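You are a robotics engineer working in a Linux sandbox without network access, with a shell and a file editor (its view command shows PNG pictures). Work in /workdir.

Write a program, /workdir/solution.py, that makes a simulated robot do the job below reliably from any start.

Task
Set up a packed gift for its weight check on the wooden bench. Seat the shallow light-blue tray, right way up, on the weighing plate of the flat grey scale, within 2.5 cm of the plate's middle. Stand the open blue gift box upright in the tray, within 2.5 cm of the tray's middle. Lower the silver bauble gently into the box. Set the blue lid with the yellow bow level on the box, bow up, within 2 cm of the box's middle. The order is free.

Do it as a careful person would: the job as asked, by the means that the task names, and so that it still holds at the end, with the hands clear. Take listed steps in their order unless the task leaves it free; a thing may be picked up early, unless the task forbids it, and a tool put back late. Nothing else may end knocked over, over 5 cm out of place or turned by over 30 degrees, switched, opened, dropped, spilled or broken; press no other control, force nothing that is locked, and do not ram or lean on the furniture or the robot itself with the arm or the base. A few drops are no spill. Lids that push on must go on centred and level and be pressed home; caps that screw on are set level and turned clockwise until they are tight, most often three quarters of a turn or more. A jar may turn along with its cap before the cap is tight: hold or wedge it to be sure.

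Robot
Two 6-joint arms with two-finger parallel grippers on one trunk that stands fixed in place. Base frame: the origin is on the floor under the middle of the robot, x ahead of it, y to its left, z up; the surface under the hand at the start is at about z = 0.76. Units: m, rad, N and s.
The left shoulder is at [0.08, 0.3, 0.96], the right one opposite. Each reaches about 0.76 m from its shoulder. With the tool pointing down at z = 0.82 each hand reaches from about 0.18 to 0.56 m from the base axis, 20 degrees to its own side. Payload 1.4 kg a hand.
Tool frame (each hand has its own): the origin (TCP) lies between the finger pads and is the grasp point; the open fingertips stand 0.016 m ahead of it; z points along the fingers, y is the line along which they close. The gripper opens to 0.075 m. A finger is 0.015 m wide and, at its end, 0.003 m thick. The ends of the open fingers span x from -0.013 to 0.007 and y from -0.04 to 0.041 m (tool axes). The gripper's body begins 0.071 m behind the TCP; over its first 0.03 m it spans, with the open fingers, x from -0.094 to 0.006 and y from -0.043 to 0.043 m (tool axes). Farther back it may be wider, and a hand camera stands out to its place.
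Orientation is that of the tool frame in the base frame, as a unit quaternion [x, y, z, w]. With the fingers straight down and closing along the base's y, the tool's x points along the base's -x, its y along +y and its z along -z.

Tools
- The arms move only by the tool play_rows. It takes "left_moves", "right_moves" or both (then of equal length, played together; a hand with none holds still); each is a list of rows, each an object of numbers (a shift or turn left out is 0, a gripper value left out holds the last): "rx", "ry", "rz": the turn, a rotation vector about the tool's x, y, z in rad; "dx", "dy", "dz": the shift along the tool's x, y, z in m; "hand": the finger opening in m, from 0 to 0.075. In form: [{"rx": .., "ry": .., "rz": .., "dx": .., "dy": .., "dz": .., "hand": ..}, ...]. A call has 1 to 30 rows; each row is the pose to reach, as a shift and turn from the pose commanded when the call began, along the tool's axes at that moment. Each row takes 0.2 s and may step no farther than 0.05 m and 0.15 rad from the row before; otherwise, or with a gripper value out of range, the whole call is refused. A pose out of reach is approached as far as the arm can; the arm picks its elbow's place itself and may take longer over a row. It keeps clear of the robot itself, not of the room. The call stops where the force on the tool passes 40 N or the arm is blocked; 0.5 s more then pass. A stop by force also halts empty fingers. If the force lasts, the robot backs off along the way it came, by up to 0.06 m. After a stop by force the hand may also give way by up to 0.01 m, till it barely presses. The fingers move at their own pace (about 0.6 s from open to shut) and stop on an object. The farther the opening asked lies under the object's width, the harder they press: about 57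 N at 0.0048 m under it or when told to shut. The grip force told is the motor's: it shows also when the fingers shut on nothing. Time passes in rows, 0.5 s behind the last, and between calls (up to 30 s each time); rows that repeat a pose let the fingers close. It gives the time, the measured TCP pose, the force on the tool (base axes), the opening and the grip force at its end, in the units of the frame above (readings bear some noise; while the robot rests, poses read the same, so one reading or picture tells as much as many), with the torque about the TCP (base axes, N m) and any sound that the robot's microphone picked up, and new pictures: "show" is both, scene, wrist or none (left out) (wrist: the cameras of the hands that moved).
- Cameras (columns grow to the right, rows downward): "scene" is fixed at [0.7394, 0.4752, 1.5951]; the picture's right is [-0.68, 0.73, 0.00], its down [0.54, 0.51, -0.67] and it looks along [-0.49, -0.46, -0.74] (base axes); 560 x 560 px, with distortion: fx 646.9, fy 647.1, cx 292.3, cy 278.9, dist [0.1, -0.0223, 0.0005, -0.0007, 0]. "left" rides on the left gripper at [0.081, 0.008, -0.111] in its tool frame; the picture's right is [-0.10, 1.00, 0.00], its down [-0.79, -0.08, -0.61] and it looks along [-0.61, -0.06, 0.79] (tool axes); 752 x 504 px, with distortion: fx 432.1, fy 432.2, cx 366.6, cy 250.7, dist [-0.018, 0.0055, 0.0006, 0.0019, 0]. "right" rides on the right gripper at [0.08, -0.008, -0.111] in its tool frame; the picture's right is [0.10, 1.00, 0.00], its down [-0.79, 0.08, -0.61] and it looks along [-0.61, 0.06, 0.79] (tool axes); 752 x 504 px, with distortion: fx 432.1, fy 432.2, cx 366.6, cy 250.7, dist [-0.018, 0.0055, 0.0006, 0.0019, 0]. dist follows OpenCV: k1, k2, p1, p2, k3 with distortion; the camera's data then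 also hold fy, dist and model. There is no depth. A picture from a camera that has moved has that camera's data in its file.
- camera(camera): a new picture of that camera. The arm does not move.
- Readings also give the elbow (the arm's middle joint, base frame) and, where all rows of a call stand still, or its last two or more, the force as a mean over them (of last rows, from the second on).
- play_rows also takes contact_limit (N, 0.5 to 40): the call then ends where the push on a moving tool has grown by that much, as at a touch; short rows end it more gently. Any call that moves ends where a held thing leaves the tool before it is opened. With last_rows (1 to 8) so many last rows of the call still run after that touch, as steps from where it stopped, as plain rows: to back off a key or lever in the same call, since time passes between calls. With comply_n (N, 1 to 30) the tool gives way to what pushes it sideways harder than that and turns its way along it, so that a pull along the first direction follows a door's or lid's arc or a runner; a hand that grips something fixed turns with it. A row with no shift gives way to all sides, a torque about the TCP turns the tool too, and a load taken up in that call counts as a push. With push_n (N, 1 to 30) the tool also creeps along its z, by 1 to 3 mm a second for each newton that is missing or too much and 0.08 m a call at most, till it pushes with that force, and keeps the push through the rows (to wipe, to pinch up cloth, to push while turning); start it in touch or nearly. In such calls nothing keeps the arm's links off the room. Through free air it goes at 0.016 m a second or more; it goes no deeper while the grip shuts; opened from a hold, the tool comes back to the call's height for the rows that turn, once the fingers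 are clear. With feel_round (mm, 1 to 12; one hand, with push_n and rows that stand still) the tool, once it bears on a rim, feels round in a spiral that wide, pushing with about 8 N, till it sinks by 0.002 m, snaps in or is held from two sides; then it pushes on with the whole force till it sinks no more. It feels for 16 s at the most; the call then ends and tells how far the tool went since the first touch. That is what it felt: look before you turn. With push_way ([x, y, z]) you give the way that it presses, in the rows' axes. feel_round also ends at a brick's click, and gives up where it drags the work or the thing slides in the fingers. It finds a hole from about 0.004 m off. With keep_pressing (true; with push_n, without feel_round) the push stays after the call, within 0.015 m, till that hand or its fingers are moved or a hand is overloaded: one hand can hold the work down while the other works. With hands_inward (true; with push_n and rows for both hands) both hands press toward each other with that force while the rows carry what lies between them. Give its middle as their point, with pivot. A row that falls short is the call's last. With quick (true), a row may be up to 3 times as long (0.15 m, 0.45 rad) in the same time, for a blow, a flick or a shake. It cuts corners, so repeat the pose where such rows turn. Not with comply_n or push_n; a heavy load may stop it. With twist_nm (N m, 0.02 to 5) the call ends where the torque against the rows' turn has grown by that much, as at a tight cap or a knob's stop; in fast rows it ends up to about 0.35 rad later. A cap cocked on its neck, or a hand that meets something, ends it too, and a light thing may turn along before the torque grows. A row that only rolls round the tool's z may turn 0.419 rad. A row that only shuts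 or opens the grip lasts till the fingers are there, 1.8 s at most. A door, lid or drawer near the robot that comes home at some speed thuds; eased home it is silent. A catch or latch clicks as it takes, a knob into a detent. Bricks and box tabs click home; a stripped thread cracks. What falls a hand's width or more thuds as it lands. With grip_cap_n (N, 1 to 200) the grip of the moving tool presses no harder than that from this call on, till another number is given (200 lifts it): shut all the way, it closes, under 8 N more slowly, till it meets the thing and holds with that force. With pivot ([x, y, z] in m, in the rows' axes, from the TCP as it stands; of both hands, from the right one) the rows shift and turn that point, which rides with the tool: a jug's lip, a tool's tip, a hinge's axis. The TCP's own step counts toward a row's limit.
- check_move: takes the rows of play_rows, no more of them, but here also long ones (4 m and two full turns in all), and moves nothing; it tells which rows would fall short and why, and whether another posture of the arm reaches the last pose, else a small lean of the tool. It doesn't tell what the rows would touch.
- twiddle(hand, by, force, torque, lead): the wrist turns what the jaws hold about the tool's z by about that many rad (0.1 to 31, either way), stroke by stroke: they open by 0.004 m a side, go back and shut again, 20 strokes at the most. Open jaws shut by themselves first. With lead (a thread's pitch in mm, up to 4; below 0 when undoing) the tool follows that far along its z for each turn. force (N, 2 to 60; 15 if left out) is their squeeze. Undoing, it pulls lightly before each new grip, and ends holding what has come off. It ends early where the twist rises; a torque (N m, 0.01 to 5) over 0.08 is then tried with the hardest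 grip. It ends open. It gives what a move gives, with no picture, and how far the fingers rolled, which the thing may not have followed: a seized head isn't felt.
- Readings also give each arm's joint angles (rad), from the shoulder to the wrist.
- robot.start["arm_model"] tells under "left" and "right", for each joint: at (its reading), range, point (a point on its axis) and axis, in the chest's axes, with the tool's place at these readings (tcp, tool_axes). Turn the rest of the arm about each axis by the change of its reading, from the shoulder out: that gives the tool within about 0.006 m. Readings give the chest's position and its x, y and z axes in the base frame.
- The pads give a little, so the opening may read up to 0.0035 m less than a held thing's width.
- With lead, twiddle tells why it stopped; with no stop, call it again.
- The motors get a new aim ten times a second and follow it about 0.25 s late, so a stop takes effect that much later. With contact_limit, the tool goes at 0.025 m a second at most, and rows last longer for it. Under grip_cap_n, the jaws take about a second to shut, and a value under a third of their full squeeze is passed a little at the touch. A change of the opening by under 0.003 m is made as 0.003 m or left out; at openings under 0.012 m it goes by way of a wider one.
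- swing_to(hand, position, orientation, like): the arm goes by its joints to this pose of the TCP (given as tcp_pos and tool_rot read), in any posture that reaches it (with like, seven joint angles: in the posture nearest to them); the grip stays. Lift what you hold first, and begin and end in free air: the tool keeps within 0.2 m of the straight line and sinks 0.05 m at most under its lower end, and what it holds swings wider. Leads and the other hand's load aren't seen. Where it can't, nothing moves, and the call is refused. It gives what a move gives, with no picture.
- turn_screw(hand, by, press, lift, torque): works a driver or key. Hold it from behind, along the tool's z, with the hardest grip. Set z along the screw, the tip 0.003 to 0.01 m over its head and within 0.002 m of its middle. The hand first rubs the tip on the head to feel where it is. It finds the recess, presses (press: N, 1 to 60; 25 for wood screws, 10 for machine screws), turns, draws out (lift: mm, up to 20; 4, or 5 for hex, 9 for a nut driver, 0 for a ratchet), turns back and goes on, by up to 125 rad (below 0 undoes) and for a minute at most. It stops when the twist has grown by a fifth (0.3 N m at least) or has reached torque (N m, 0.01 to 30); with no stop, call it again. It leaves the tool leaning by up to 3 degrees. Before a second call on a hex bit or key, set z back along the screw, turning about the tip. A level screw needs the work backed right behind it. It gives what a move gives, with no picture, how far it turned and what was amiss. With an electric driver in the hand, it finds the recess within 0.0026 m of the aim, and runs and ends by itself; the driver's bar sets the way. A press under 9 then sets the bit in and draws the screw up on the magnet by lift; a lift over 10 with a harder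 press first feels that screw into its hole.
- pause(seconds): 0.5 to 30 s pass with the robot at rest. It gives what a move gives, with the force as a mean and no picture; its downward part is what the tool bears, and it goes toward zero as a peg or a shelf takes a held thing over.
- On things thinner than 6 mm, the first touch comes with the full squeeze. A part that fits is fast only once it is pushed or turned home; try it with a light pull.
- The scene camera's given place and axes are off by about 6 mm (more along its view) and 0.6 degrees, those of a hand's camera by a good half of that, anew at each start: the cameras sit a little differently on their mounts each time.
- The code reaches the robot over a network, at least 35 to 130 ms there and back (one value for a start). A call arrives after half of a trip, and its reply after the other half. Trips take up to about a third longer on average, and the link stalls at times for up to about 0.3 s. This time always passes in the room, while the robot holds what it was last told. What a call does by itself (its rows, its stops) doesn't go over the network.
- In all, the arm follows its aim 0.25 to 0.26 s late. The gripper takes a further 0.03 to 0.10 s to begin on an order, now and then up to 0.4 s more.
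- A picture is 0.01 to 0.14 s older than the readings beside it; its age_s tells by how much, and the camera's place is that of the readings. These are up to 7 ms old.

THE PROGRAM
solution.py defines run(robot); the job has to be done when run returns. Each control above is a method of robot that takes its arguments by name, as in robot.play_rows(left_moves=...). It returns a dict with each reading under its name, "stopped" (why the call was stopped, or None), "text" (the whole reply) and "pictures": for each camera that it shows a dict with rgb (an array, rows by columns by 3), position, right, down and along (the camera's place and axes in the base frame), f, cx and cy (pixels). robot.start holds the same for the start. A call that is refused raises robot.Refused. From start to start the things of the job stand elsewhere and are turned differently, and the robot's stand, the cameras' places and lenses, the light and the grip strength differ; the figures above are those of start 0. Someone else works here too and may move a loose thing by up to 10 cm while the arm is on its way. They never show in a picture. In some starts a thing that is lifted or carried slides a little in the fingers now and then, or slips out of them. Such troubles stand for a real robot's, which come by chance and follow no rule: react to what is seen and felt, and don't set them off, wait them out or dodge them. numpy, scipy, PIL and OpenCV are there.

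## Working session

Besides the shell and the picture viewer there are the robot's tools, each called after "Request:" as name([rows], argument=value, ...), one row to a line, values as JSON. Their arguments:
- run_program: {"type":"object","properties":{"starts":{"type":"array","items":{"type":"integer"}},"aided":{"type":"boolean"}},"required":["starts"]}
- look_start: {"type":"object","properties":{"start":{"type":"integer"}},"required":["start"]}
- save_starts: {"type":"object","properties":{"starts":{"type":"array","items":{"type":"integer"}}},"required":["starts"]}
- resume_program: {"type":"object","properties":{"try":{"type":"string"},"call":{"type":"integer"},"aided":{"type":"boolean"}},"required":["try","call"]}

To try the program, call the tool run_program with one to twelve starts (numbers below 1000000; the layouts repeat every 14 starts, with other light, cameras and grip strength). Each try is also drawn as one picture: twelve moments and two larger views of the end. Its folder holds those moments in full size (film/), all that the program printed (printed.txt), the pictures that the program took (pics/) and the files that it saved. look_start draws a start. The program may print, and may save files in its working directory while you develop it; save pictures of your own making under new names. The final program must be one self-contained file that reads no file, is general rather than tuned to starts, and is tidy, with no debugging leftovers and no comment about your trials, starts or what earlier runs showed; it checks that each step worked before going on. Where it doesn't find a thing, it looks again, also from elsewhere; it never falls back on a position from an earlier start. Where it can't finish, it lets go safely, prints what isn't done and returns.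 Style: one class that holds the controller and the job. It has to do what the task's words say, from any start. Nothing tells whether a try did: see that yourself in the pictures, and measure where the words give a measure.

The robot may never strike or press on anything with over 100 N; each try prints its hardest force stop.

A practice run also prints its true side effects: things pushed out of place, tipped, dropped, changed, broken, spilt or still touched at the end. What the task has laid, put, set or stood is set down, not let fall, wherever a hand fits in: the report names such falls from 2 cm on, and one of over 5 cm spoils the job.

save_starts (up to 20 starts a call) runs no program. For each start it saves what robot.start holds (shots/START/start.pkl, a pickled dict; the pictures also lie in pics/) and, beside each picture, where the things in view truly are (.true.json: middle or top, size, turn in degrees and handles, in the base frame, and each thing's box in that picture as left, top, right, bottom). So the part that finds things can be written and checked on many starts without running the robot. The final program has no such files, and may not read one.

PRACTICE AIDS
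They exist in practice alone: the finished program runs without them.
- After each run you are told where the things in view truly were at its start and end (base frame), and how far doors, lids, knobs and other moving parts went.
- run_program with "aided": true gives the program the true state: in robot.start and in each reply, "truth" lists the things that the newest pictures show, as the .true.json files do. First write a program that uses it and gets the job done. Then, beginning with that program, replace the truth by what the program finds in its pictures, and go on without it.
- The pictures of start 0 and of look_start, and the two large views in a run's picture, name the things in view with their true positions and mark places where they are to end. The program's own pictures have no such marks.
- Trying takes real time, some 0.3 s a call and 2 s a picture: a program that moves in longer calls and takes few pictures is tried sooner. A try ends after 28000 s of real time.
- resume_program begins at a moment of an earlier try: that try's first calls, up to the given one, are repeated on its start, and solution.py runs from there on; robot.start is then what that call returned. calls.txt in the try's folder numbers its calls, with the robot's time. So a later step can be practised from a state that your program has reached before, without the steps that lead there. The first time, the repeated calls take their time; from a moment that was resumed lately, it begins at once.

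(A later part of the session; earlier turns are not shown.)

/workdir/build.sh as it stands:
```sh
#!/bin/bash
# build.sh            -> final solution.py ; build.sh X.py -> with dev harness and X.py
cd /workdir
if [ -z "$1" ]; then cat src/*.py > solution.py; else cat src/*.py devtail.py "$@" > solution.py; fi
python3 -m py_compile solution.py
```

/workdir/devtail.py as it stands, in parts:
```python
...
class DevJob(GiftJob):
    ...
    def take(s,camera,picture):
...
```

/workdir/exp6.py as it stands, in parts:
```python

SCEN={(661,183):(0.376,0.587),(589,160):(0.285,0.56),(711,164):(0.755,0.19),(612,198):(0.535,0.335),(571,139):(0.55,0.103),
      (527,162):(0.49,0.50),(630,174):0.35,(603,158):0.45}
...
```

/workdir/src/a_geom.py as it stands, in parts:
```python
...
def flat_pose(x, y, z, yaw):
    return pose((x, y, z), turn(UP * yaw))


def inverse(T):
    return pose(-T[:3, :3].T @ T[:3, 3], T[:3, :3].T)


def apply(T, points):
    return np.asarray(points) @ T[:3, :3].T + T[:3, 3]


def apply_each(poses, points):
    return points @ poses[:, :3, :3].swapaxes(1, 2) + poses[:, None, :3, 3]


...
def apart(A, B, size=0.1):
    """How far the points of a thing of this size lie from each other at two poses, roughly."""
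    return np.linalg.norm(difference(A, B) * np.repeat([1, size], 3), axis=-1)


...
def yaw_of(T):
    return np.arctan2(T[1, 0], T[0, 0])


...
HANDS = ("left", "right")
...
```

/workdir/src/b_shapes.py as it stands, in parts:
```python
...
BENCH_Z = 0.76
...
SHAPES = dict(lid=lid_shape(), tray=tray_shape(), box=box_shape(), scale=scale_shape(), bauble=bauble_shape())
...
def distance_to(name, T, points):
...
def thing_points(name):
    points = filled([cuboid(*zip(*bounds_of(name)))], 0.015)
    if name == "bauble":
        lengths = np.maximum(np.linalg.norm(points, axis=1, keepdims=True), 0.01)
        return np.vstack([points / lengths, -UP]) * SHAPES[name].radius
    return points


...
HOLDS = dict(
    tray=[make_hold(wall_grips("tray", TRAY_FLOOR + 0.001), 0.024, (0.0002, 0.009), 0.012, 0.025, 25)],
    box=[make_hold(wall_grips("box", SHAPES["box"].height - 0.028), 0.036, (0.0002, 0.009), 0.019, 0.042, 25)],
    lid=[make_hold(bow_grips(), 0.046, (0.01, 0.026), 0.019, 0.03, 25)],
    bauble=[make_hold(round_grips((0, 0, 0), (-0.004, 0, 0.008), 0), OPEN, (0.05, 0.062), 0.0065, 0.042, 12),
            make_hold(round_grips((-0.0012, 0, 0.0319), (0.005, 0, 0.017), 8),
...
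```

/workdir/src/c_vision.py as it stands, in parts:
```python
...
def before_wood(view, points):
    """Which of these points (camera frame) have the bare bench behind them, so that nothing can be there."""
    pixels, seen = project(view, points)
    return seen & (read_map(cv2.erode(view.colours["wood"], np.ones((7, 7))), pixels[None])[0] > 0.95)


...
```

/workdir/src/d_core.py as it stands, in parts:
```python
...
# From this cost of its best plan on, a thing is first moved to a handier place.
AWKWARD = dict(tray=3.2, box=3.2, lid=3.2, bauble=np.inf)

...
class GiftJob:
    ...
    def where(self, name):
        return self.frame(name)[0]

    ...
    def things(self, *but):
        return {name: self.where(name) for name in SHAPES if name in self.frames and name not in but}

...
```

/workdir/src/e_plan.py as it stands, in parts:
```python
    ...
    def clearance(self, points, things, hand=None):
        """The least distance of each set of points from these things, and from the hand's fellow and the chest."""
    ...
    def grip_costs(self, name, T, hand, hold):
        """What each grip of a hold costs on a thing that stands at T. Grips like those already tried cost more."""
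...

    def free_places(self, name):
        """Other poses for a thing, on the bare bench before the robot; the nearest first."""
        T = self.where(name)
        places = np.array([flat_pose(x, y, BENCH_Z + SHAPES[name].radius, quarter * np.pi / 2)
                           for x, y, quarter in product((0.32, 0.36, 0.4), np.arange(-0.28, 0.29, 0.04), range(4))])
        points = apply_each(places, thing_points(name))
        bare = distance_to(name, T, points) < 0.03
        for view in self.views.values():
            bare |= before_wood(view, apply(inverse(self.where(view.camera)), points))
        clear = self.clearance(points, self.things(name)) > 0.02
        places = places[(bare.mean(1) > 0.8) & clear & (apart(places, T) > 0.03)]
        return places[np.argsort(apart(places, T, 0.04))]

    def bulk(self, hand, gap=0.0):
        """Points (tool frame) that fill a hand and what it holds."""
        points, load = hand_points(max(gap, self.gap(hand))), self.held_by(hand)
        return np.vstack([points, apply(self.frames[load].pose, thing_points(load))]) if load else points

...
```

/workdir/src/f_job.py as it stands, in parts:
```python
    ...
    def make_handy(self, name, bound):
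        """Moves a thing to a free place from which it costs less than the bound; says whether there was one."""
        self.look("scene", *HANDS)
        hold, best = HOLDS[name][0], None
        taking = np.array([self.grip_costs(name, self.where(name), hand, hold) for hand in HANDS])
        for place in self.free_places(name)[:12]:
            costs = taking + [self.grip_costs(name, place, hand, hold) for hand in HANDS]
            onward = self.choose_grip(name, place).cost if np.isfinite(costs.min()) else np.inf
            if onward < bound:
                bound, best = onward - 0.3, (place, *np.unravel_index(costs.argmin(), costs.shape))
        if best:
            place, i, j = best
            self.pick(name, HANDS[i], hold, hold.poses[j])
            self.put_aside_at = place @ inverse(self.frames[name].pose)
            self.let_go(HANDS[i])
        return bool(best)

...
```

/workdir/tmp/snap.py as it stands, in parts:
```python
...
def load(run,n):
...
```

```bash
cd /workdir && cat tmp/snap.py | head -40; grep -n "def apart" -A6 src/a_geom.py; grep -n "def before_wood" -A14 src/c_vision.py
```

```text
exec(open('/workdir/tmp/off.py').read())
def load(run,n):
    d=sorted(glob.glob(f'/workdir/runs/{run}*'))[0]
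    camera,pic,state=pickle.load(open(f'{d}/snap{n:03d}.pkl','rb'));pic['rgb']=cv2.imdecode(pic['rgb'],1)
    j=GiftJob(SimpleNamespace(start=START));j.frames,j.arms,j.spread,j.readings=pickle.loads(state)
    for c in j.wood:
        q=pickle.load(open(f'{d}/snap000{c}.pkl','rb'))[1];j.wood[c]=wood_in(dict(rgb=cv2.imdecode(q['rgb'],1)))
    for h,a in j.arms.items():
        if not hasattr(a,'read'):j.note_readings(h);a.mount=inverse(a.read)@camera_pose(pic)
    return j,camera,pic
START=pickle.load(open('/workdir/shots/0/start.pkl','rb'))
def draw(j,camera,only=None,dots=True):
    v=j.views[camera];sc=2 if camera=='scene' else 1.5;im=cv2.resize(v.rgb[:,:,::-1],None,fx=sc,fy=sc,interpolation=cv2.INTER_CUBIC);txt=''
    cov=cv2.resize(v.covered,im.shape[1::-1])>0.5
    im[cov]=im[cov]*[1,0.8,1]+[0,0,20]*(im[cov]<230)
    for n in j.things():
        f=v.seen.get(n) or j.best_fit(v,n)
        if f is None or (only and n not in only):continue
        txt+=(' %s:%d/%d/%.2f/%.2f/%.2f' if n in v.seen else ' (%s:%d/%d/%.2f/%.2f/%.2f)')%(n,f.count,f.against,f.share,f.match,f.hue)
        px=project(v,apply(f.pose,f.edges.places))[0]
        if dots:
          for t,h,g in zip(px,f.edges.hit,f.good):
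            cv2.circle(im,tuple(((t+0.5)*sc*16-8).astype(int)),24,(0,255,0) if g else (0,0,255) if h else (255,0,255),-1,cv2.LINE_AA,4)
    if camera=='scene':
        c=project(v,apply(inverse(j.where('scene')),j.where(only[0] if only else 'scale')[:3,3]+UP*0.04))[0]*sc
        x,y=int(np.clip(c[0]-282,0,im.shape[1]-564)),int(np.clip(c[1]-189,0,im.shape[0]-378));im=cv2.resize(im[y:y+378,x:x+564],None,fx=2,fy=2)
    else:im=np.ascontiguousarray(im[::-1,::-1])
    return im,txt
if __name__=='__main__':
    ims=[];only=[a for a in sys.argv[2:] if a in SHAPES]
    for n in [int(a) for a in sys.argv[2:] if a.isdigit()]:
        j,camera,pic=load(sys.argv[1],n);j.take(camera,pic);im,txt=draw(j,camera,only,'-n' not in sys.argv);print(n,camera,txt)
        cv2.putText(im,str(n),(5,30),0,1,(0,0,255),2);ims.append(im)
    cols=1 if len(ims)==1 else 2 if len(ims)<=4 else 3
    mosaic(ims,'/workdir/tmp/a.png',cols,{1:1100,2:750,3:600}[cols])
64:def apart(A, B, size=0.1):
65-    """How far the points of a thing of this size lie from each other at two poses, roughly."""
66-    return np.linalg.norm(difference(A, B) * np.repeat([1, size], 3), axis=-1)
67-
68-
69-def lever(offset):
70-    """Turns a nudge of a frame into the nudge of a point that rides at this offset from it."""
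78:def before_wood(view, points):
79-    """Which of these points (camera frame) have the bare bench behind them, so that nothing can be there."""
80-    pixels, seen = project(view, points)
81-    return seen & (read_map(cv2.erode(view.colours["wood"], np.ones((7, 7))), pixels[None])[0] > 0.95)
82-
83-
84-def entry_along(T, low, high, points):
85-    """Where the rays from the camera to these points enter a block at T, as a share of the way; inf if they miss it."""
86-    eye = inverse(T)[:3, 3]
87-    rays = points @ T[:3, :3]
88-    rays[np.abs(rays) < 1e-9] = 1e-9
89-    a, b = (low - eye) / rays, (high - eye) / rays
90-    enter, leave = np.minimum(a, b).max(-1), np.maximum(a, b).min(-1)
91-    return np.where((enter < leave) & (leave > 0), enter, np.inf)
92-
```

```bash
cd /workdir && cat > tmp/t62.py <<'EOF'
exec(open('/workdir/tmp/snap.py').read().split("if __name__")[0])
run='040_start4'
j,camera,pic=load(run,230);j.take(camera,pic)
for n in (231,232):
    _,camera,pic=load(run,n);j.take(camera,pic)
j.handled={'bauble','tray','box'}
P=j.free_places('bauble');print(len(P))
hold=HOLDS['bauble'][0];name='bauble'
taking=np.array([j.grip_costs(name,j.where(name),h,hold) for h in HANDS]);print(taking.min(1),np.isfinite(taking).sum(1))
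for p in P[:60]:
    c=taking+[j.grip_costs(name,p,h,hold) for h in HANDS]
    print(p[:2,3],round(np.degrees(yaw_of(p))),c.min())
EOF
python3 tmp/t62.py
```

```text
114
[21.51   inf] [3 0]
[0.4  0.24] 0 26.80360994443304
[0.4 0.2] 90 inf
[0.4  0.24] -90 inf
[0.4  0.24] 90 inf
[0.4  0.28] 0 26.9043339245576
[0.4  0.28] -90 inf
[0.4  0.28] 90 inf
[0.4 0.2] 180 inf
[0.4  0.24] 180 inf
[0.4  0.28] 180 inf
[0.36 0.24] 0 inf
[0.36 0.24] -90 inf
[0.36 0.24] 90 inf
[0.36 0.28] 0 inf
[0.36 0.28] -90 inf
[0.36 0.28] 90 30.0051488933844
[0.36 0.24] 180 inf
[ 0.4  -0.04] 0 26.38775194493708
[ 0.4  -0.04] -90 inf
[ 0.4  -0.04] 90 inf
[0.36 0.28] 180 inf
[0.32 0.2 ] 0 inf
[ 0.4  -0.04] 180 inf
[0.32 0.24] 0 inf
[0.32 0.2 ] -90 inf
[0.32 0.2 ] 90 inf
[ 0.4  -0.08] 0 26.38775194493708
[0.32 0.24] -90 inf
[0.32 0.24] 90 inf
[0.32 0.28] 0 inf
[ 0.4  -0.08] -90 inf
[ 0.4  -0.08] 90 inf
[0.32 0.28] -90 inf
[0.32 0.28] 90 inf
[0.32 0.2 ] 180 inf
[ 0.36 -0.04] 0 inf
[0.32 0.24] 180 inf
[ 0.36 -0.04] -90 inf
[ 0.36 -0.04] 90 inf
[ 0.4  -0.08] 180 inf
[0.32 0.28] 180 inf
[ 0.4  -0.12] 0 28.17515710123659
[ 0.36 -0.04] 180 inf
[ 0.4  -0.12] -90 inf
[ 0.4  -0.12] 90 inf
[ 0.36 -0.08] 0 inf
[ 0.36 -0.08] -90 inf
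[ 0.36 -0.08] 90 inf
[ 0.4  -0.12] 180 inf
[ 0.32 -0.04] 0 inf
[ 0.36 -0.08] 180 inf
[ 0.32 -0.04] -90 26.41970213239467
[ 0.32 -0.04] 90 inf
[ 0.4  -0.16] 0 inf
[ 0.36 -0.12] 0 inf
[ 0.4  -0.16] -90 inf
[ 0.4  -0.16] 90 inf
[ 0.36 -0.12] -90 inf
[ 0.36 -0.12] 90 inf
[ 0.32 -0.04] 180 inf
```

```bash
cd /workdir && python3 - <<'EOF'
import re
p='src/e_plan.py';s=open(p).read()
old=s[s.index('    def free_places'):s.index('    def bulk')]
new='''    def free_places(self, name):
        """Other poses for a thing, on the bare bench before the robot; the nearest first."""
        T, quarters = self.where(name), 1 if name == "bauble" else 4
        grid = product((0.32, 0.36, 0.4), np.arange(-0.28, 0.29, 0.04), np.arange(quarters) * np.pi / 2)
        places = np.array([flat_pose(x, y, BENCH_Z + SHAPES[name].radius, yaw) for x, y, yaw in grid])
        points = apply_each(places, thing_points(name))
        bare = distance_to(name, T, points) < 0.03
        for view in self.views.values():
            bare |= before_wood(view, apply(inverse(self.where(view.camera)), points))
        clear = self.clearance(points, self.things(name)) > 0.02
        places = places[(bare.mean(1) > 0.8) & clear & (apart(places, T) > 0.03)]
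        return places[np.argsort(apart(places, T, 0.04))[:48 // quarters]]

'''
open(p,'w').write(s.replace(old,new))
p='src/f_job.py';s=open(p).read()
s=s.replace("self.free_places(name)[:12]","self.free_places(name)");open(p,'w').write(s)
p='src/d_core.py';s=open(p).read()
s=s.replace("lid=3.2, bauble=np.inf)","lid=3.2, bauble=24)");open(p,'w').write(s)
s=open('exp6.py').read()
s=s.replace("(711,164):(0.755,0.19)","(711,164):(0.66,0.17),(709,174):(0.40,0.40)")
open('exp7.py','w').write(s)
EOF
./build.sh exp7.py
```

```text
(no output)
```

Request:
run_program(starts=[4,10], aided=true)

```text
start 4: the program ran to its end; ended at 639 s after 240 calls; force stops 0; side effects: none; picture: runs/041_start4/film.png
truly, at the start (base frame, m): weighing tray middle [0.504, 0.295, 0.766], turned -90.0 degrees; parcel scale pan top [0.658, -0.02, 0.778], turned -90.0 degrees; gift box middle [0.556, -0.221, 0.808], turned 19.0 degrees; weighing tray floor top [0.504, 0.295, 0.762], turned -90.0 degrees; round bauble middle [0.711, 0.164, 0.797], turned 55.0 degrees; gift box top [0.556, -0.221, 0.764], turned 19.0 degrees; box lid middle [0.421, 0.087, 0.786], turned -3.0 degrees; parcel scale tare button middle [0.554, -0.075, 0.779], slid to -0.0 (shut 0.0, open 0.002); tall glitter penguin middle [0.682, 0.351, 0.942], turned -98.0 degrees; stock card middle [0.625, -0.45, 0.76], turned -87.0 degrees; small glitter penguin middle [0.441, 0.63, 0.886], turned -90.0 degrees; ink pad middle [0.75, -0.38, 0.768], turned -90.0 degrees; parcel scale middle [0.64, -0.02, 0.769], turned -90.0 degrees
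truly, at the end (base frame, m): weighing tray middle [0.663, -0.014, 0.784], turned -90.0 degrees; gift box middle [0.665, -0.012, 0.828], turned 0.0 degrees; box lid middle [0.665, -0.012, 0.877], turned 0.0 degrees; parcel scale tare button middle [0.554, -0.075, 0.779], slid to -0.0 (shut 0.0, open 0.002); small glitter penguin middle [0.441, 0.63, 0.886], turned -90.0 degrees; tall glitter penguin middle [0.682, 0.351, 0.942], turned -98.0 degrees
truly, parts that move: parcel scale tare button slides from 0 (shut) to 2 (open) mm: -0 at the start, -0 to -0 on the way, -0 at the end; top right bench drawer slides from 0 (shut) to 420 (open) mm: 0 at the start, 0 to 0 on the way, 0 at the end; second left bench drawer slides from 0 (shut) to 420 (open) mm: 0 at the start, 0 to 0 on the way, 0 at the end; middle right bench drawer slides from 0 (shut) to 420 (open) mm: 0 at the start, 0 to 0 on the way, 0 at the end; printer switch turns from 9 (shut) to -9 (open) degrees: 9 at the start, 9 to 9 on the way, 9 at the end; print key slides from 0 (shut) to 2 (open) mm: -0 at the start, -0 to -0 on the way, -0 at the end; turntable switch turns from 9 (shut) to -9 (open) degrees: 9 at the start, 9 to 9 on the way, 9 at the end; turntable plate turns from 0 (shut) to 360 (open) degrees: -0 at the start, -0 to -0 on the way, -0 at the end
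Trouble: dev moved.
The gift is packed and stands on the scale.

start 10: the program ran to its end; ended at 816 s after 340 calls; force stops 2, the hardest at 40 N; side effects: none; picture: runs/041_start10/film.png
truly, at the start (base frame, m): weighing tray middle [0.436, 0.245, 0.766], turned -90.0 degrees; parcel scale pan top [0.658, -0.02, 0.778], turned -90.0 degrees; gift box middle [0.546, -0.282, 0.808], turned -106.0 degrees; weighing tray floor top [0.436, 0.245, 0.762], turned -90.0 degrees; round bauble middle [0.709, 0.174, 0.797], turned 94.0 degrees; box lid middle [0.406, -0.044, 0.786], turned 67.0 degrees; tall glitter penguin middle [0.682, 0.351, 0.942], turned -98.0 degrees; parcel scale tare button middle [0.554, -0.075, 0.779], slid to -0.0 (shut 0.0, open 0.002); stock card middle [0.625, -0.45, 0.76], turned -87.0 degrees; ink pad middle [0.75, -0.38, 0.768], turned -90.0 degrees; parcel scale middle [0.64, -0.02, 0.769], turned -90.0 degrees
truly, at the end (base frame, m): weighing tray middle [0.628, -0.015, 0.785], turned -92.0 degrees; gift box middle [0.632, 0.003, 0.83], turned -92.0 degrees; box lid middle [0.633, 0.004, 0.878], turned -3.0 degrees; parcel scale tare button middle [0.554, -0.075, 0.779], slid to 0.0001 (shut 0.0, open 0.002); tall glitter penguin middle [0.683, 0.355, 0.942], turned -98.0 degrees
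truly, parts that move: parcel scale tare button slides from 0 (shut) to 2 (open) mm: -0 at the start, -0 to 1.1 on the way, 0.1 at the end; top right bench drawer slides from 0 (shut) to 420 (open) mm: 0 at the start, 0 to 0 on the way, 0 at the end; printer switch turns from 9 (shut) to -9 (open) degrees: 9 at the start, 9 to 9 on the way, 9 at the end; print key slides from 0 (shut) to 2 (open) mm: -0 at the start, -0 to -0 on the way, -0 at the end; middle right bench drawer slides from 0 (shut) to 420 (open) mm: 0 at the start, 0 to 0 on the way, 0 at the end; turntable switch turns from 9 (shut) to -9 (open) degrees: 9 at the start, 9 to 9 on the way, 9 at the end; printer lid turns from 0 (shut) to 100 (open) degrees: -0 at the start, -0 to -0 on the way, -0 at the end; price checker switch turns from 9 (shut) to -9 (open) degrees: 9 at the start, 9 to 9 on the way, 9 at the end
Trouble: the left arm did not finish its move (stopped in row 9 (left hand): the held thing left the tool; the commanded pose is now the measured one).
Trouble: dev moved.
Trouble: the left arm did not finish its move (stopped in row 8 (left hand): the force on the tool passed its limit at 40 N (the readings are from after the stop); the commanded pose is now the measured one).
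Trouble: the left arm did not finish its move (stopped in row 13 (left hand): the force on the tool passed its limit at 40 N (the readings are from after the stop); the commanded pose is now the measured one).
The gift is packed and stands on the scale.
```

```bash
cd /workdir && grep -v " look " runs/041_start10/dev.txt | awk -F'[# ]' '$2>=85' | cut -c1-190 | head -220
```

```text
#85    truth box [0.542, -0.284, 0.824] [0.774, 0.874] -106.0 1 est [ 543.3 -286.8  775.2] yaw 74.1 lean 1.1
#85    in hand [-0.4 -1.1  1.8 -0.  -0.1  0.2]
#85 WAY tilt 45 hd 1 seat [0. 2. 0.] c0.03
#87 glide right 279 to [613. -87. 902.] top 909 err [-1.9 -4.3 -4.9 -0.9  0.8  0. ] F [-1.6, 0.3, 1.1] gap 0.0026
#89 WATCH left [626.5 -22.6 781.1] False
#91 glide left 302 to [500. 107. 889.] top 982 err [ 2.9  1.1  4.9  0.  -0.7  0.2] F [-4.2, 1.1, 0.1] gap 0.0746
#93    truth tray [0.629, -0.021, 0.785] [0.778, 0.793] -90.0 1 est [626.5 -21.3 779.5] yaw 90.6 lean 0.4
#93    truth box [0.625, -0.025, 0.851] [0.796, 0.906] -90.0 5 est [627.4 -27.5 803.1] yaw 91.0 lean 4.9
#93    in hand [-0.2 -1.4  5.9 -0.6 -0.1  0. ]
#93    rel box [-6.2 -0.7 21.6] yaw 0.4 lean 5.3 doubt 0.4
#96 settle 3 calls miss 0.4 [-0.7 -0.3  0.2 -0.  -0.6  0. ]
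#98    truth box [0.632, -0.022, 0.864] [0.809, 0.919] -90.0 6 est [635.  -22.9 815.6] yaw 90.5 lean 5.9
#98    in hand [ 0.9 -0.9  6.6 -0.7  0.   0.1]
#99 glide right 23 to [613. -84. 884.] top 906 err [-1.1 -0.2 -0.9 -0.1  0.5  0.1] F [-0.1, 0.4, 1.2] gap 0.0026
#100 settle 2 calls miss 0.4 [-0.3 -0.2 -0.3 -0.2  0.  -0.1]
#102    truth box [0.63, -0.021, 0.842] [0.786, 0.897] -90.0 6 est [633.8 -21.7 793.8] yaw 90.6 lean 6.4
#102    in hand [ 1.1 -0.9  6.4 -0.7 -0.1  0.1]
#103 glide right 11 to [602. -84. 883.] top 884 err [ 0.  -0.8 -1.1 -0.3 -0.  -0.1] F [6.0, 2.3, -1.7] gap 0.0026
#104 glide right 5 to [603. -84. 877.] top 882 err [ 0.2 -1.7  1.3 -0.1 -0.3 -0.2] F [-6.0, -3.0, 1.2] gap 0.0026
#106 glide right 17 to [614. -84. 873.] top 879 err [ 0.6  0.8  2.1  0.1 -0.7 -0.2] F [-5.9, -2.7, 0.4] gap 0.0026
#108    truth box [0.626, -0.017, 0.831] [0.782, 0.88] -90.0 0 est [624.7 -18.3 782.9] yaw 90.7 lean 0.1
#108    in hand [-0.9 -1.4  6.5 -0.8 -0.2 -0.3]
#108    rel box [ 3.7 -0.6  1.4] yaw 0.2 lean 0.5 doubt 0.7
#108 FIT_IN box True
#109 glide right 5 to [613. -86. 872.] top 875 err [ 1.   2.3  4.   0.2 -0.9  0.2] F [6.3, 3.6, 0.3] gap 0.0026
#110 glide right 7 to [613. -86. 870.] top 876 err [ 1.6  2.1  5.5  0.3 -1.   0.2] F [1.5, 2.1, 1.2] gap 0.0026
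#111 glide right 8 to [613. -86. 868.] top 875 err [ 2.   1.9  6.6  0.4 -0.9  0. ] F [0.8, 1.5, 1.9] gap 0.0026
#112 fingers right 0.0216 {} -> 0.0215 0.0 
#113 glide right 35 to [615. -85. 909.] top 909 err [ 2.3  2.7  5.   0.6 -1.4 -0. ] F [-4.6, -2.5, -2.7] gap 0.0215
#115 SURVEY
#117 glide left 308 to [270. 270. 980.] top 980 err [-1.4  0.   1.1 -0.7 -0.2 -0.3] F [-0.8, -1.2, -0.4] gap 0.0746
#119 glide right 406 to [ 270. -270.  980.] top 980 err [ 0.5  1.3 -0.5 -0.1 -0.3 -0.5] F [-2.8, 0.6, -1.7] gap 0.0746
#122    truth tray [0.626, -0.021, 0.785] [0.778, 0.793] -90.0 1 est [624.6 -21.8 779.5] yaw 90.6 lean 0.6
#122    truth box [0.628, -0.018, 0.83] [0.78, 0.879] -90.0 1 est [625.3 -19.5 781.5] yaw 90.4 lean 0.9
#122    truth bauble [0.709, 0.174, 0.797] [0.76, 0.835] 94.0 0 est [706.4 174.5 790.2] yaw 0.7 lean 0.0
#122    truth lid [0.406, -0.044, 0.786] [0.76, 0.812] 67.0 0 est [404.3 -47.  759.6] yaw 67.6 lean 0.2
#122 placed {'box', 'tray'} box [ 2.3 -0.7  0. ] 0.3 tray [-1.1 -3.8  1. ] 0.5
#122 SCENARIO (709, 174) (0.4, 0.4)
#122 PICK bauble left [697.9 174.4 793. ]
#124 glide left 433 to [670. 174. 863.] top 981 err [-1.7  0.1 -3.7  0.4  0.7  0.5] F [-5.7, 1.4, 0.2] gap 0.0746
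#126    truth bauble [0.709, 0.174, 0.797] [0.76, 0.835] 94.0 0 est [706.2 174.5 790.2] yaw 0.7 lean 0.0
#127 glide left 40 to [698. 174. 835.] top 860 err [-0.  -4.3  5.1 -0.3 -0.3 -0.3] F [-8.7, 1.6, 1.8] gap 0.0746
#133 settle 7 calls miss 1.1 [-0.7  1.6 -1.6 -0.5  0.5 -0.2]
#135    truth bauble [0.709, 0.174, 0.797] [0.76, 0.835] 94.0 0 est [706.1 174.5 790.2] yaw 0.7 lean 0.0
#142 settle 7 calls miss 1.1 [ 0.6  0.9  2.4 -1.3  0.5 -0.3]
#144    truth bauble [0.709, 0.174, 0.797] [0.76, 0.835] 94.0 0 est [706.1 174.5 790.2] yaw 0.7 lean 0.0
#145 glide left 40 to [698. 174. 793.] top 833 err [-0.3  8.8 -3.8  0.5  0.4  0.8] F [0.3, -0.2, 0.8] gap 0.0746
#151 settle 7 calls miss 2.1 [ 1.  -0.3  3.5  0.2 -0.3  0.1]
#153    truth bauble [0.71, 0.177, 0.797] [0.758, 0.836] 94.0 3 est [706.1 174.5 790.2] yaw 0.7 lean 0.0
#160 settle 7 calls miss 1.4 [-1.2  0.5 -1.8  0.1  0.1  0. ]
#162    truth bauble [0.71, 0.177, 0.797] [0.758, 0.836] 94.0 3 est [706.2 174.6 790.2] yaw 0.7 lean 0.0
#163 fingers left 0.0 {'grip_cap_n': 7} -> 0.0591 6.7 
#164 fingers left 0.0 {'grip_cap_n': 12} -> 0.0591 9.8 
#165 glide left 20 to [698. 174. 812.] top 812 err [-1.4  0.6 -5.   0.1  0.6 -0. ] F [-1.3, -0.3, -2.4] gap 0.0591
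#167    truth bauble [0.708, 0.176, 0.812] [0.773, 0.852] 94.0 3 est [706.1 175.5 806.4] yaw 0.7 lean 0.7
#167    in hand [-1.1 -0.1 -2.7 -0.1  0.   0.1]
#167 place cost 1.738235688608206
#169 glide left 399 to [400. 390. 831.] top 831 err [-0.8  0.3  1.2  0.2  0.1 -0.3] F [-2.6, 0.7, 0.4] gap 0.0591
#170 glide left 45 to [399. 391. 787.] top 833 err [ 1.4  0.6  5.1  0.4 -0.5 -0.2] F [-2.1, 0.1, 5.6] gap 0.0591
#171 glide left 7 to [399. 391. 785.] top 792 err [ 4.1  1.6  7.1  0.6 -0.9 -0. ] F [-4.1, -0.3, 4.9] gap 0.0591
#172 glide left 10 to [399. 391. 783.] top 792 err [ 4.3  1.2  8.4  1.3 -1.1 -0.4] F [0.1, -0.5, 6.5] gap 0.0591
#173 fingers left 0.0656 {} -> 0.066 0.0 
#174 glide left 75 to [401. 389. 861.] top 861 err [ 0.2  0.2  0.3  0.  -0.3  0. ] F [0.2, 0.5, -2.6] gap 0.066
#176 glide left 288 to [270. 270. 980.] top 980 err [-0.1 -0.1 -0.3  0.1  0.2 -0.3] F [-1.7, 0.1, -2.3] gap 0.0749
#176 SAY Trouble: dev moved.
#176 SURVEY
#179 seek bauble True [407.  398.3 790. ] ['left']
#179    truth tray [0.626, -0.021, 0.785] [0.778, 0.793] -90.0 1 est [624.5 -21.5 779.2] yaw 90.6 lean 0.5
#179    truth box [0.628, -0.018, 0.83] [0.78, 0.879] -90.0 1 est [625.7 -18.6 781.4] yaw 90.2 lean 0.6
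#179    truth bauble [0.411, 0.401, 0.797] [0.757, 0.837] -177.0 4 est [407.  398.3 790. ] yaw -0.6 lean 0.0
#179    truth lid [0.406, -0.044, 0.786] [0.76, 0.812] 67.0 0 est [404.1 -46.9 759.6] yaw 67.6 lean 0.2
#179 placed {'box', 'tray'} box [ 2.8 -1.2  0.2] 0.2 tray [-0.8 -4.   0.7] 0.3
#179 PLAN bauble left tilt 49>48 hd 89>0 at [-9. -0.] seat [  0. -24.   8.] c10.80
#179 PICK bauble left [406.9 389.7 792.2]
#181 glide left 279 to [407. 359. 860.] top 980 err [ 0.  -0.1 -0.4 -0.2 -0.2  0.2] F [-1.0, 0.6, 1.0] gap 0.0749
#183    truth bauble [0.411, 0.401, 0.797] [0.757, 0.837] -177.0 4 est [406.1 398.7 789.9] yaw -0.6 lean 0.0
#184 glide left 42 to [406. 390. 834.] top 862 err [ 0.6  1.6  0.8  0.  -0.3  0.1] F [-1.0, -0.2, 2.0] gap 0.0749
#184 settle 1 calls miss 0.9 [-0.6 -1.6 -0.8 -0.   0.3 -0.1]
#186    truth bauble [0.411, 0.401, 0.797] [0.757, 0.837] -177.0 4 est [405.7 399.2 789.9] yaw -0.6 lean 0.0
#187 glide left 43 to [406. 391. 792.] top 835 err [-0.7  0.4 -0.6  0.2  0.2 -0. ] F [-2.1, -0.2, 2.1] gap 0.0749
#187 settle 1 calls miss 0.7 [ 0.7 -0.4  0.6 -0.2 -0.2  0. ]
#189    truth bauble [0.411, 0.401, 0.797] [0.757, 0.837] -177.0 4 est [405.5 399.6 789.9] yaw -0.6 lean 0.0
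#191 settle 2 calls miss 0.7 [ 0.6  0.  -0.7 -0.4 -0.6  0.2]
#193    truth bauble [0.411, 0.401, 0.797] [0.757, 0.837] -177.0 4 est [405.5 399.6 789.9] yaw -0.6 lean 0.0
#194 fingers left 0.0 {'grip_cap_n': 7} -> 0.0591 7.0 
#195 fingers left 0.0 {'grip_cap_n': 12} -> 0.0591 9.7 
#196 glide left 20 to [404. 391. 812.] top 812 err [-0.4  0.2  0.1 -0.  -0.  -0. ] F [0.1, -0.3, -1.6] gap 0.0591
#198    truth bauble [0.409, 0.401, 0.817] [0.775, 0.859] -177.0 7 est [403.9 400.3 809.9] yaw -0.7 lean 0.2
#198    in hand [-0.  -1.7 -0.1  0.5  0.6 -0.2]
#198 WAY tilt 48 hd 0 seat [  0. -24.  16.] c11.63
#200 glide left 495 to [608. -19. 922.] top 938 err [-1.6  2.4 -2.8  0.1  0.5 -0.1] F [-2.7, 1.2, 1.0] gap 0.0591
#204 settle 2 calls miss 0.4 [ 0.4  0.2  0.4  0.4 -0.   0.3]
#206    truth bauble [0.62, -0.017, 0.927] [0.883, 0.971] 93.0 10 est [618.5 -17.8 920.3] yaw -89.8 lean 8.4
#206    in hand [ 0.  -1.8 -0.   0.5  0.7 -0.1]
#207 glide left 63 to [639. -18. 868.] top 921 err [ 0.  -1.5  0.9 -0.3 -0.4  0. ] F [-3.2, 2.1, -0.1] gap 0.0591
#207 settle 1 calls miss 0.7 [ 0.1  1.3 -0.9  0.3  0.4 -0. ]
#209    truth bauble [0.647, -0.016, 0.873] [0.831, 0.915] 94.0 8 est [644.9 -18.3 866.8] yaw -89.7 lean 1.3
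#209    in hand [-0.  -0.6 -0.3  0.5  0.5 -0.2]
#213 settle 4 calls miss 0.7 [-0.6  0.8 -1.2  0.   1.  -0.1]
#215    truth bauble [0.648, -0.013, 0.872] [0.83, 0.914] 94.0 8 est [651.5 -19.4 867.2] yaw -89.4 lean 1.0
#215    in hand [ 0.  -1.3 -0.2  0.5  0.5 -0.2]
#216 glide left 6 to [645. -21. 869.] top 869 err [-16.6  12.8 -48.6   3.3   3.6  -0.9] F [6.3, -4.9, -3.1] gap 0.0591
#216 SAY Trouble: the left arm did not finish its move (stopped in row 8 (left hand): the force on the tool passed its limit at 40 N (the readings are from after the stop); the commanded pos
#216 SURVEY
#217 glide left 107 to [629.  -8. 926.] top 926 err [ 2.3 -0.5  9.8 -0.4 -1.4  0.2] F [6.2, -5.8, 0.5] gap 0.0591
#219 glide left 493 to [404. 390. 834.] top 941 err [ 2.8 -2.7 -3.8 -1.6 -0.3  0.1] F [0.0, -0.3, 2.2] gap 0.0591
#220 glide left 40 to [407. 387. 790.] top 831 err [ 3.9 -1.7  3.1 -0.2 -0.7  0.2] F [0.1, 0.0, 3.8] gap 0.0591
#221 glide left 7 to [407. 387. 788.] top 793 err [ 4.8  0.5  4.9  0.3 -1.   0.2] F [-0.1, -0.3, 4.6] gap 0.0591
#222 fingers left 0.0656 {} -> 0.066 0.0 
#223 glide left 73 to [410. 387. 862.] top 862 err [ 0.7 -0.2 -0.9 -0.  -0.2 -0. ] F [-0.3, -0.5, -1.3] gap 0.066
#225 glide left 291 to [270. 270. 980.] top 980 err [-2.8  1.1 -1.5 -0.7 -0.5  0.4] F [-1.3, 1.0, -1.8] gap 0.0749
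#228    truth tray [0.624, -0.02, 0.785] [0.778, 0.793] -91.0 1 est [622.2 -20.  779.1] yaw 89.3 lean 0.5
#228    truth box [0.624, -0.014, 0.83] [0.78, 0.88] -92.0 1 est [622.2 -13.6 781.5] yaw 88.4 lean 0.5
#228    truth bauble [0.417, 0.397, 0.797] [0.752, 0.842] -176.0 12 est [413.4 395.3 789.1] yaw -0.4 lean 1.5
#228    truth lid [0.406, -0.044, 0.786] [0.76, 0.812] 67.0 0 est [403.4 -46.5 759.6] yaw 67.6 lean 0.2
#228 placed {'box', 'tray'} box [6.4 0.1 0.4] 0.1 tray [ 0.1 -2.4  0.6] 0.2
#228 PLAN bauble left tilt 44>48 hd 100>-2 at [-9.  0.] seat [  0. -24.   8.] c10.32
#228 PICK bauble left [414.7 387.  792.2]
#230 glide left 295 to [419. 360. 863.] top 978 err [ 4.6 -4.3 -2.4 -0.5 -0.6 -0.4] F [-1.2, 1.1, 1.6] gap 0.0749
#232    truth bauble [0.417, 0.397, 0.797] [0.752, 0.842] -176.0 12 est [411.9 394.9 789.7] yaw -0.4 lean 1.5
#233 glide left 43 to [413. 387. 835.] top 861 err [ 4.5 -1.6 -0.8 -0.5 -0.9  0.2] F [-0.4, -0.7, 2.1] gap 0.0749
#234 settle 2 calls miss 1.0 [-1.3  1.4 -0.1  0.4  0.1 -0.2]
#236    truth bauble [0.417, 0.397, 0.797] [0.752, 0.842] -176.0 12 est [411.5 395.2 789.9] yaw -0.4 lean 1.5
#240 settle 4 calls miss 0.9 [-0.6  1.6 -0.1  0.3 -0.5  0. ]
#242    truth bauble [0.417, 0.397, 0.797] [0.752, 0.842] -176.0 12 est [411.7 395.1 789.7] yaw -0.4 lean 1.5
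#243 glide left 43 to [413. 387. 793.] top 835 err [ 4.  -0.2  1.  -0.1 -1.1  0.5] F [-0.2, -0.1, 1.7] gap 0.0749
#245 settle 3 calls miss 1.0 [-0.8  0.4 -1.1  0.5 -0.1 -0. ]
#247    truth bauble [0.417, 0.397, 0.797] [0.752, 0.842] -176.0 12 est [411.6 395.3 789.6] yaw -0.4 lean 1.5
#253 settle 6 calls miss 0.8 [-0.4  0.8  0.2  0.5 -0.9 -0. ]
#255    truth bauble [0.417, 0.397, 0.797] [0.752, 0.842] -176.0 12 est [411.7 395.3 789.6] yaw -0.4 lean 1.5
#256 settle 1 calls miss 0.9 [-0.4  1.  -0.1  0.3 -0.8  0. ]
#258    truth bauble [0.417, 0.397, 0.797] [0.752, 0.842] -176.0 12 est [411.7 395.2 789.6] yaw -0.4 lean 1.5
#259 fingers left 0.0 {'grip_cap_n': 7} -> 0.0591 7.3 
#260 fingers left 0.0 {'grip_cap_n': 12} -> 0.0591 9.6 
#261 glide left 20 to [414. 387. 813.] top 813 err [ 0.7 -0.7 -0.9 -0.3 -0.3 -0. ] F [0.9, 0.2, -2.2] gap 0.0591
#263    truth bauble [0.418, 0.396, 0.816] [0.77, 0.862] -176.0 12 est [412.4 394.3 809.2] yaw -0.3 lean 2.0
#263    in hand [ 0.3 -1.4  0.4 -0.2  0.7 -0. ]
#263 WAY tilt 44 hd -2 seat [  0. -16.   8.] c8.11
#265 glide left 488 to [605. -13. 923.] top 939 err [-1.4  3.8  1.   0.2  0.   0.6] F [-2.9, 0.5, 0.9] gap 0.0591
#268 settle 1 calls miss 1.0 [ 0.3  1.1 -2.2  0.3  0.1  0.4]
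#270    truth bauble [0.617, -0.013, 0.93] [0.888, 0.972] 81.0 8 est [615.  -14.  923.6] yaw -101.9 lean 9.2
#270    in hand [ 0.3 -1.4  0.4 -0.2  0.7 -0. ]
#271 glide left 70 to [628. -14. 862.] top 925 err [-0.8  0.5 -1.6 -0.3  0.3  0.1] F [-7.3, 4.3, -0.2] gap 0.0591
#271 settle 1 calls miss 0.7 [ 0.6 -0.6  1.7  0.3 -0.3 -0.1]
#273    truth bauble [0.636, -0.01, 0.862] [0.817, 0.907] 82.0 12 est [633.8 -11.7 856. ] yaw -101.5 lean 1.4
#273    in hand [ 0.3 -0.8  0.1 -0.3  0.7 -0. ]
#274 settle 1 calls miss 0.7 [-0.1  0.3  1.1  1.3  0.8  0.4]
#276    truth bauble [0.641, -0.014, 0.863] [0.818, 0.908] 82.0 12 est [637.7 -15.4 856.8] yaw -101.9 lean 2.1
#276    in hand [ 0.1 -0.3  0.2 -0.2  0.7 -0. ]
#277 glide left 35 to [629. -14. 825.] top 860 err [ 0.5 -2.4  0.6  0.2 -0.3 -0.2] F [-7.7, 5.5, 0.4] gap 0.0591
#278 fingers left 0.0656 {} -> 0.066 0.1 
#279 glide left 37 to [630. -14. 862.] top 862 err [-11.8   7.3 -32.1   2.6   3.9   0. ] F [3.3, -2.0, -1.9] gap 0.066
#279 SAY Trouble: the left arm did not finish its move (stopped in row 13 (left hand): the force on the tool passed its limit at 40 N (the readings are from after the stop); the commanded po
#279 SURVEY
#280 glide left 82 to [618.  -7. 910.] top 910 err [ 1.7 -0.8  2.7  0.7 -0.7  0. ] F [3.1, -1.2, 0.5] gap 0.066
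#282 glide left 456 to [270. 270. 980.] top 980 err [ 0.2 -1.3 -0.9 -1.4 -0.4  0.5] F [-2.3, -2.2, -2.6] gap 0.0749
#285 seek bauble False  []
#286 WATCH right [639.6 -17.2 821.6] True
#288 glide right 327 to [527. -74. 940.] top 983 err [ 3.1 -1.8  1.1 -0.4 -0.1 -0.5] F [-5.7, -1.8, -1.5] gap 0.0746
#291 glide right 330 to [ 270. -270.  980.] top 980 err [ 1.2  0.9 -0.9  0.5 -0.1 -0.1] F [-0.4, 1.3, -2.1] gap 0.0746
#291    truth tray [0.624, -0.019, 0.785] [0.778, 0.793] -92.0 1 est [621.5 -19.  779.1] yaw 89.0 lean 0.6
#291    truth box [0.623, -0.005, 0.83] [0.78, 0.88] -92.0 1 est [620.3  -4.6 781.6] yaw 88.7 lean 0.8
#291    truth bauble [0.64, -0.006, 0.822] [0.782, 0.862] 78.0 4 est [636.3  -6.3 815.5] yaw -101.7 lean 0.7
#291    truth lid [0.406, -0.044, 0.786] [0.76, 0.812] 67.0 0 est [403.4 -46.2 759.6] yaw 67.6 lean 0.2
#291 placed {'box', 'tray', 'bauble'} box [14.4  1.5  0.4] 0.2 tray [ 0.8 -1.8  0.6] 0.4 bauble [ -1.4 -15.6   0.2] 0.8
#291 PLAN lid right tilt 53>52 hd 73>4 at [-12.  -1.] seat [ 1. -1.  0.] c1.31
#291 PICK lid right [399.8 -58.3 806.1]
#292 glide right 273 to [391. -89. 860.] top 979 err [ 4.2 -1.8  1.6 -0.1 -0.9 -0.2] F [-2.8, 0.1, 0.6] gap 0.0459
#294    truth lid [0.406, -0.044, 0.786] [0.76, 0.812] 67.0 0 est [403.4 -45.5 759.6] yaw 67.6 lean 0.1
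#295 glide right 44 to [400. -58. 836.] top 862 err [ 0.1 -0.  -0.9 -0.2 -0.1  0.3] F [-2.8, -1.6, 1.1] gap 0.0459
#295 settle 1 calls miss 0.4 [-0.1  0.   0.9  0.2  0.1 -0.3]
#297    truth lid [0.406, -0.044, 0.786] [0.76, 0.812] 67.0 0 est [403.2 -45.5 759.7] yaw 67.6 lean 0.1
#298 glide right 29 to [400. -58. 806.] top 835 err [-0.3  1.7  1.2  0.3  0.1  0.2] F [0.3, -0.8, 1.5] gap 0.0459
#301 settle 4 calls miss 1.0 [-0.2  1.   0.6  0.6 -0.5  0.2]
#303    truth lid [0.406, -0.044, 0.786] [0.76, 0.812] 67.0 0 est [403.2 -45.6 759.7] yaw 67.6 lean 0.1
#304 fingers right 0.0 {'grip_cap_n': 25} -> 0.0175 24.7 
#305 glide right 20 to [402. -59. 827.] top 827 err [ 0.6 -0.4 -1.8 -0.1  0.2 -0. ] F [2.0, 2.0, -5.0] gap 0.0175
#307    truth lid [0.407, -0.044, 0.805] [0.778, 0.831] 67.0 0 est [404.6 -45.3 778.7] yaw 67.7 lean 0.1
#307    in hand [ 0.7 -1.7  0.9  0.1  0.8 -0.1]
#307 WAY tilt 51 hd 4 seat [ 1. -1.  0.] c0.25
#309 glide right 266 to [597. -20. 957.] top 964 err [-0.7 -1.8  2.3  0.1  0.  -0. ] F [-0.3, 0.3, 1.7] gap 0.0175
#311 WATCH left [621.   -4.2 851.5] False
#312 glide left 239 to [467. 149. 975.] top 980 err [ 1.2 -2.3 -2.5 -0.1  0.2  0.3] F [-3.1, 0.5, -1.8] gap 0.0749
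#314    truth box [0.623, -0.005, 0.83] [0.78, 0.88] -92.0 1 est [619.8  -4.2 781.1] yaw 88.7 lean 0.9
#314    truth lid [0.612, -0.017, 0.938] [0.896, 0.981] -2.0 10 est [612.2 -13.5 912.9] yaw -1.6 lean 10.1
#314    in hand [ 0.8 -1.6  0.8  0.1  0.7 -0.3]
#314    rel lid [-9.5  9.6 61.3] yaw -0.2 lean 10.7 doubt 0.5
#316 settle 2 calls miss 0.8 [ 0.8  0.6 -1.9 -0.6  0.  -0.2]
#318    truth lid [0.613, -0.016, 0.94] [0.896, 0.983] -3.0 11 est [613.7 -12.4 914.5] yaw -1.9 lean 10.7
#318    in hand [ 0.7 -1.3  0.9  0.1  0.8 -0.1]
#319 glide right 27 to [596. -20. 932.] top 959 err [-0.7  0.6  0.   0.   0.2  0.2] F [-1.1, 0.2, 0.8] gap 0.0175
#319 settle 1 calls miss 0.7 [ 0.7 -0.4 -0.2 -0.  -0.2 -0.2]
#321    truth lid [0.613, -0.017, 0.913] [0.87, 0.955] -3.0 10 est [614.  -12.7 887. ] yaw -1.8 lean 10.1
#321    in hand [ 0.2 -0.   1.   0.1  0.8  0. ]
#322 glide right 11 to [607. -19. 932.] top 932 err [-0.4  0.7 -1.5 -0.3  0.3  0.3] F [-5.7, -3.1, -0.7] gap 0.0175
#323 glide right 12 to [607.  -6. 932.] top 932 err [-0.3 -1.7 -1.7 -0.4  0.3  0.2] F [-5.5, -4.8, -0.4] gap 0.0175
#325 glide right 28 to [616.   3. 913.] top 930 err [ 1.2  0.9 -0.2 -0.2 -0.   0.1] F [-7.2, -5.0, -1.0] gap 0.0175
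#327    truth lid [0.631, 0.003, 0.89] [0.862, 0.918] -2.0 1 est [628.3   2.9 863.8] yaw -1.5 lean 1.2
#327    in hand [0.1 1.1 2.1 0.2 0.6 0.3]
#327 FIT_IN lid True
#327 CENTRE before [-5.6 -4.1 -0. ]
#327 CENTRE after [-5.6 -4.1 -0. ]
#328 glide right 15 to [615.   4. 898.] top 913 err [ 0.5 -0.2  3.1 -0.1 -0.3 -0.1] F [7.1, 3.7, 0.2] gap 0.0175
#329 glide right 5 to [615.   4. 896.] top 901 err [ 1.6 -0.9  3.6 -0.  -0.6 -0.3] F [-3.8, -2.9, 1.9] gap 0.0175
#330 fingers right 0.036500000000000005 {} -> 0.0363 0.1 
#331 glide right 32 to [618.   4. 929.] top 929 err [ 1.5  1.9 -4.9  0.1  0.1  0.1] F [-2.5, -1.5, -0.8] gap 0.0363
#333 SURVEY
#334 glide left 245 to [270. 270. 980.] top 980 err [ 0.6  2.8 -0.1 -0.3 -0.8 -0.5] F [-1.7, 0.0, -1.9] gap 0.0749
#335 glide right 8 to [619.   6. 933.] top 933 err [ 0.8  0.8 -1.   0.2 -0.3  0. ] F [-0.6, -0.5, -0.9] gap 0.0363
#337 glide right 454 to [ 270. -270.  980.] top 980 err [-1.4  2.1 -0.1  0.1 -0.4 -0.3] F [-2.5, 0.9, -1.8] gap 0.0749
#340    truth tray [0.628, -0.015, 0.785] [0.778, 0.793] -92.0 1 est [626.  -14.2 779.1] yaw 88.3 lean 0.4
#340    truth box [0.632, 0.003, 0.83] [0.78, 0.879] -92.0 1 est [628.2   3.7 781. ] yaw 88.4 lean 0.4
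#340    truth lid [0.633, 0.004, 0.878] [0.851, 0.905] -3.0 1 est [630.1   3.9 852.1] yaw -1.9 lean 0.7
#340 placed {'box', 'tray', 'bauble', 'lid'} box [17.9 -1.6 -0. ] 0.0 tray [ 5.1 -6.6  0.6] 0.2 bauble [ -1.  -16.3   0.2] 0.9 lid [ 0.2 -1.4  0.6] 0.4
#340 SAY The gift is packed and stands on the scale.
```

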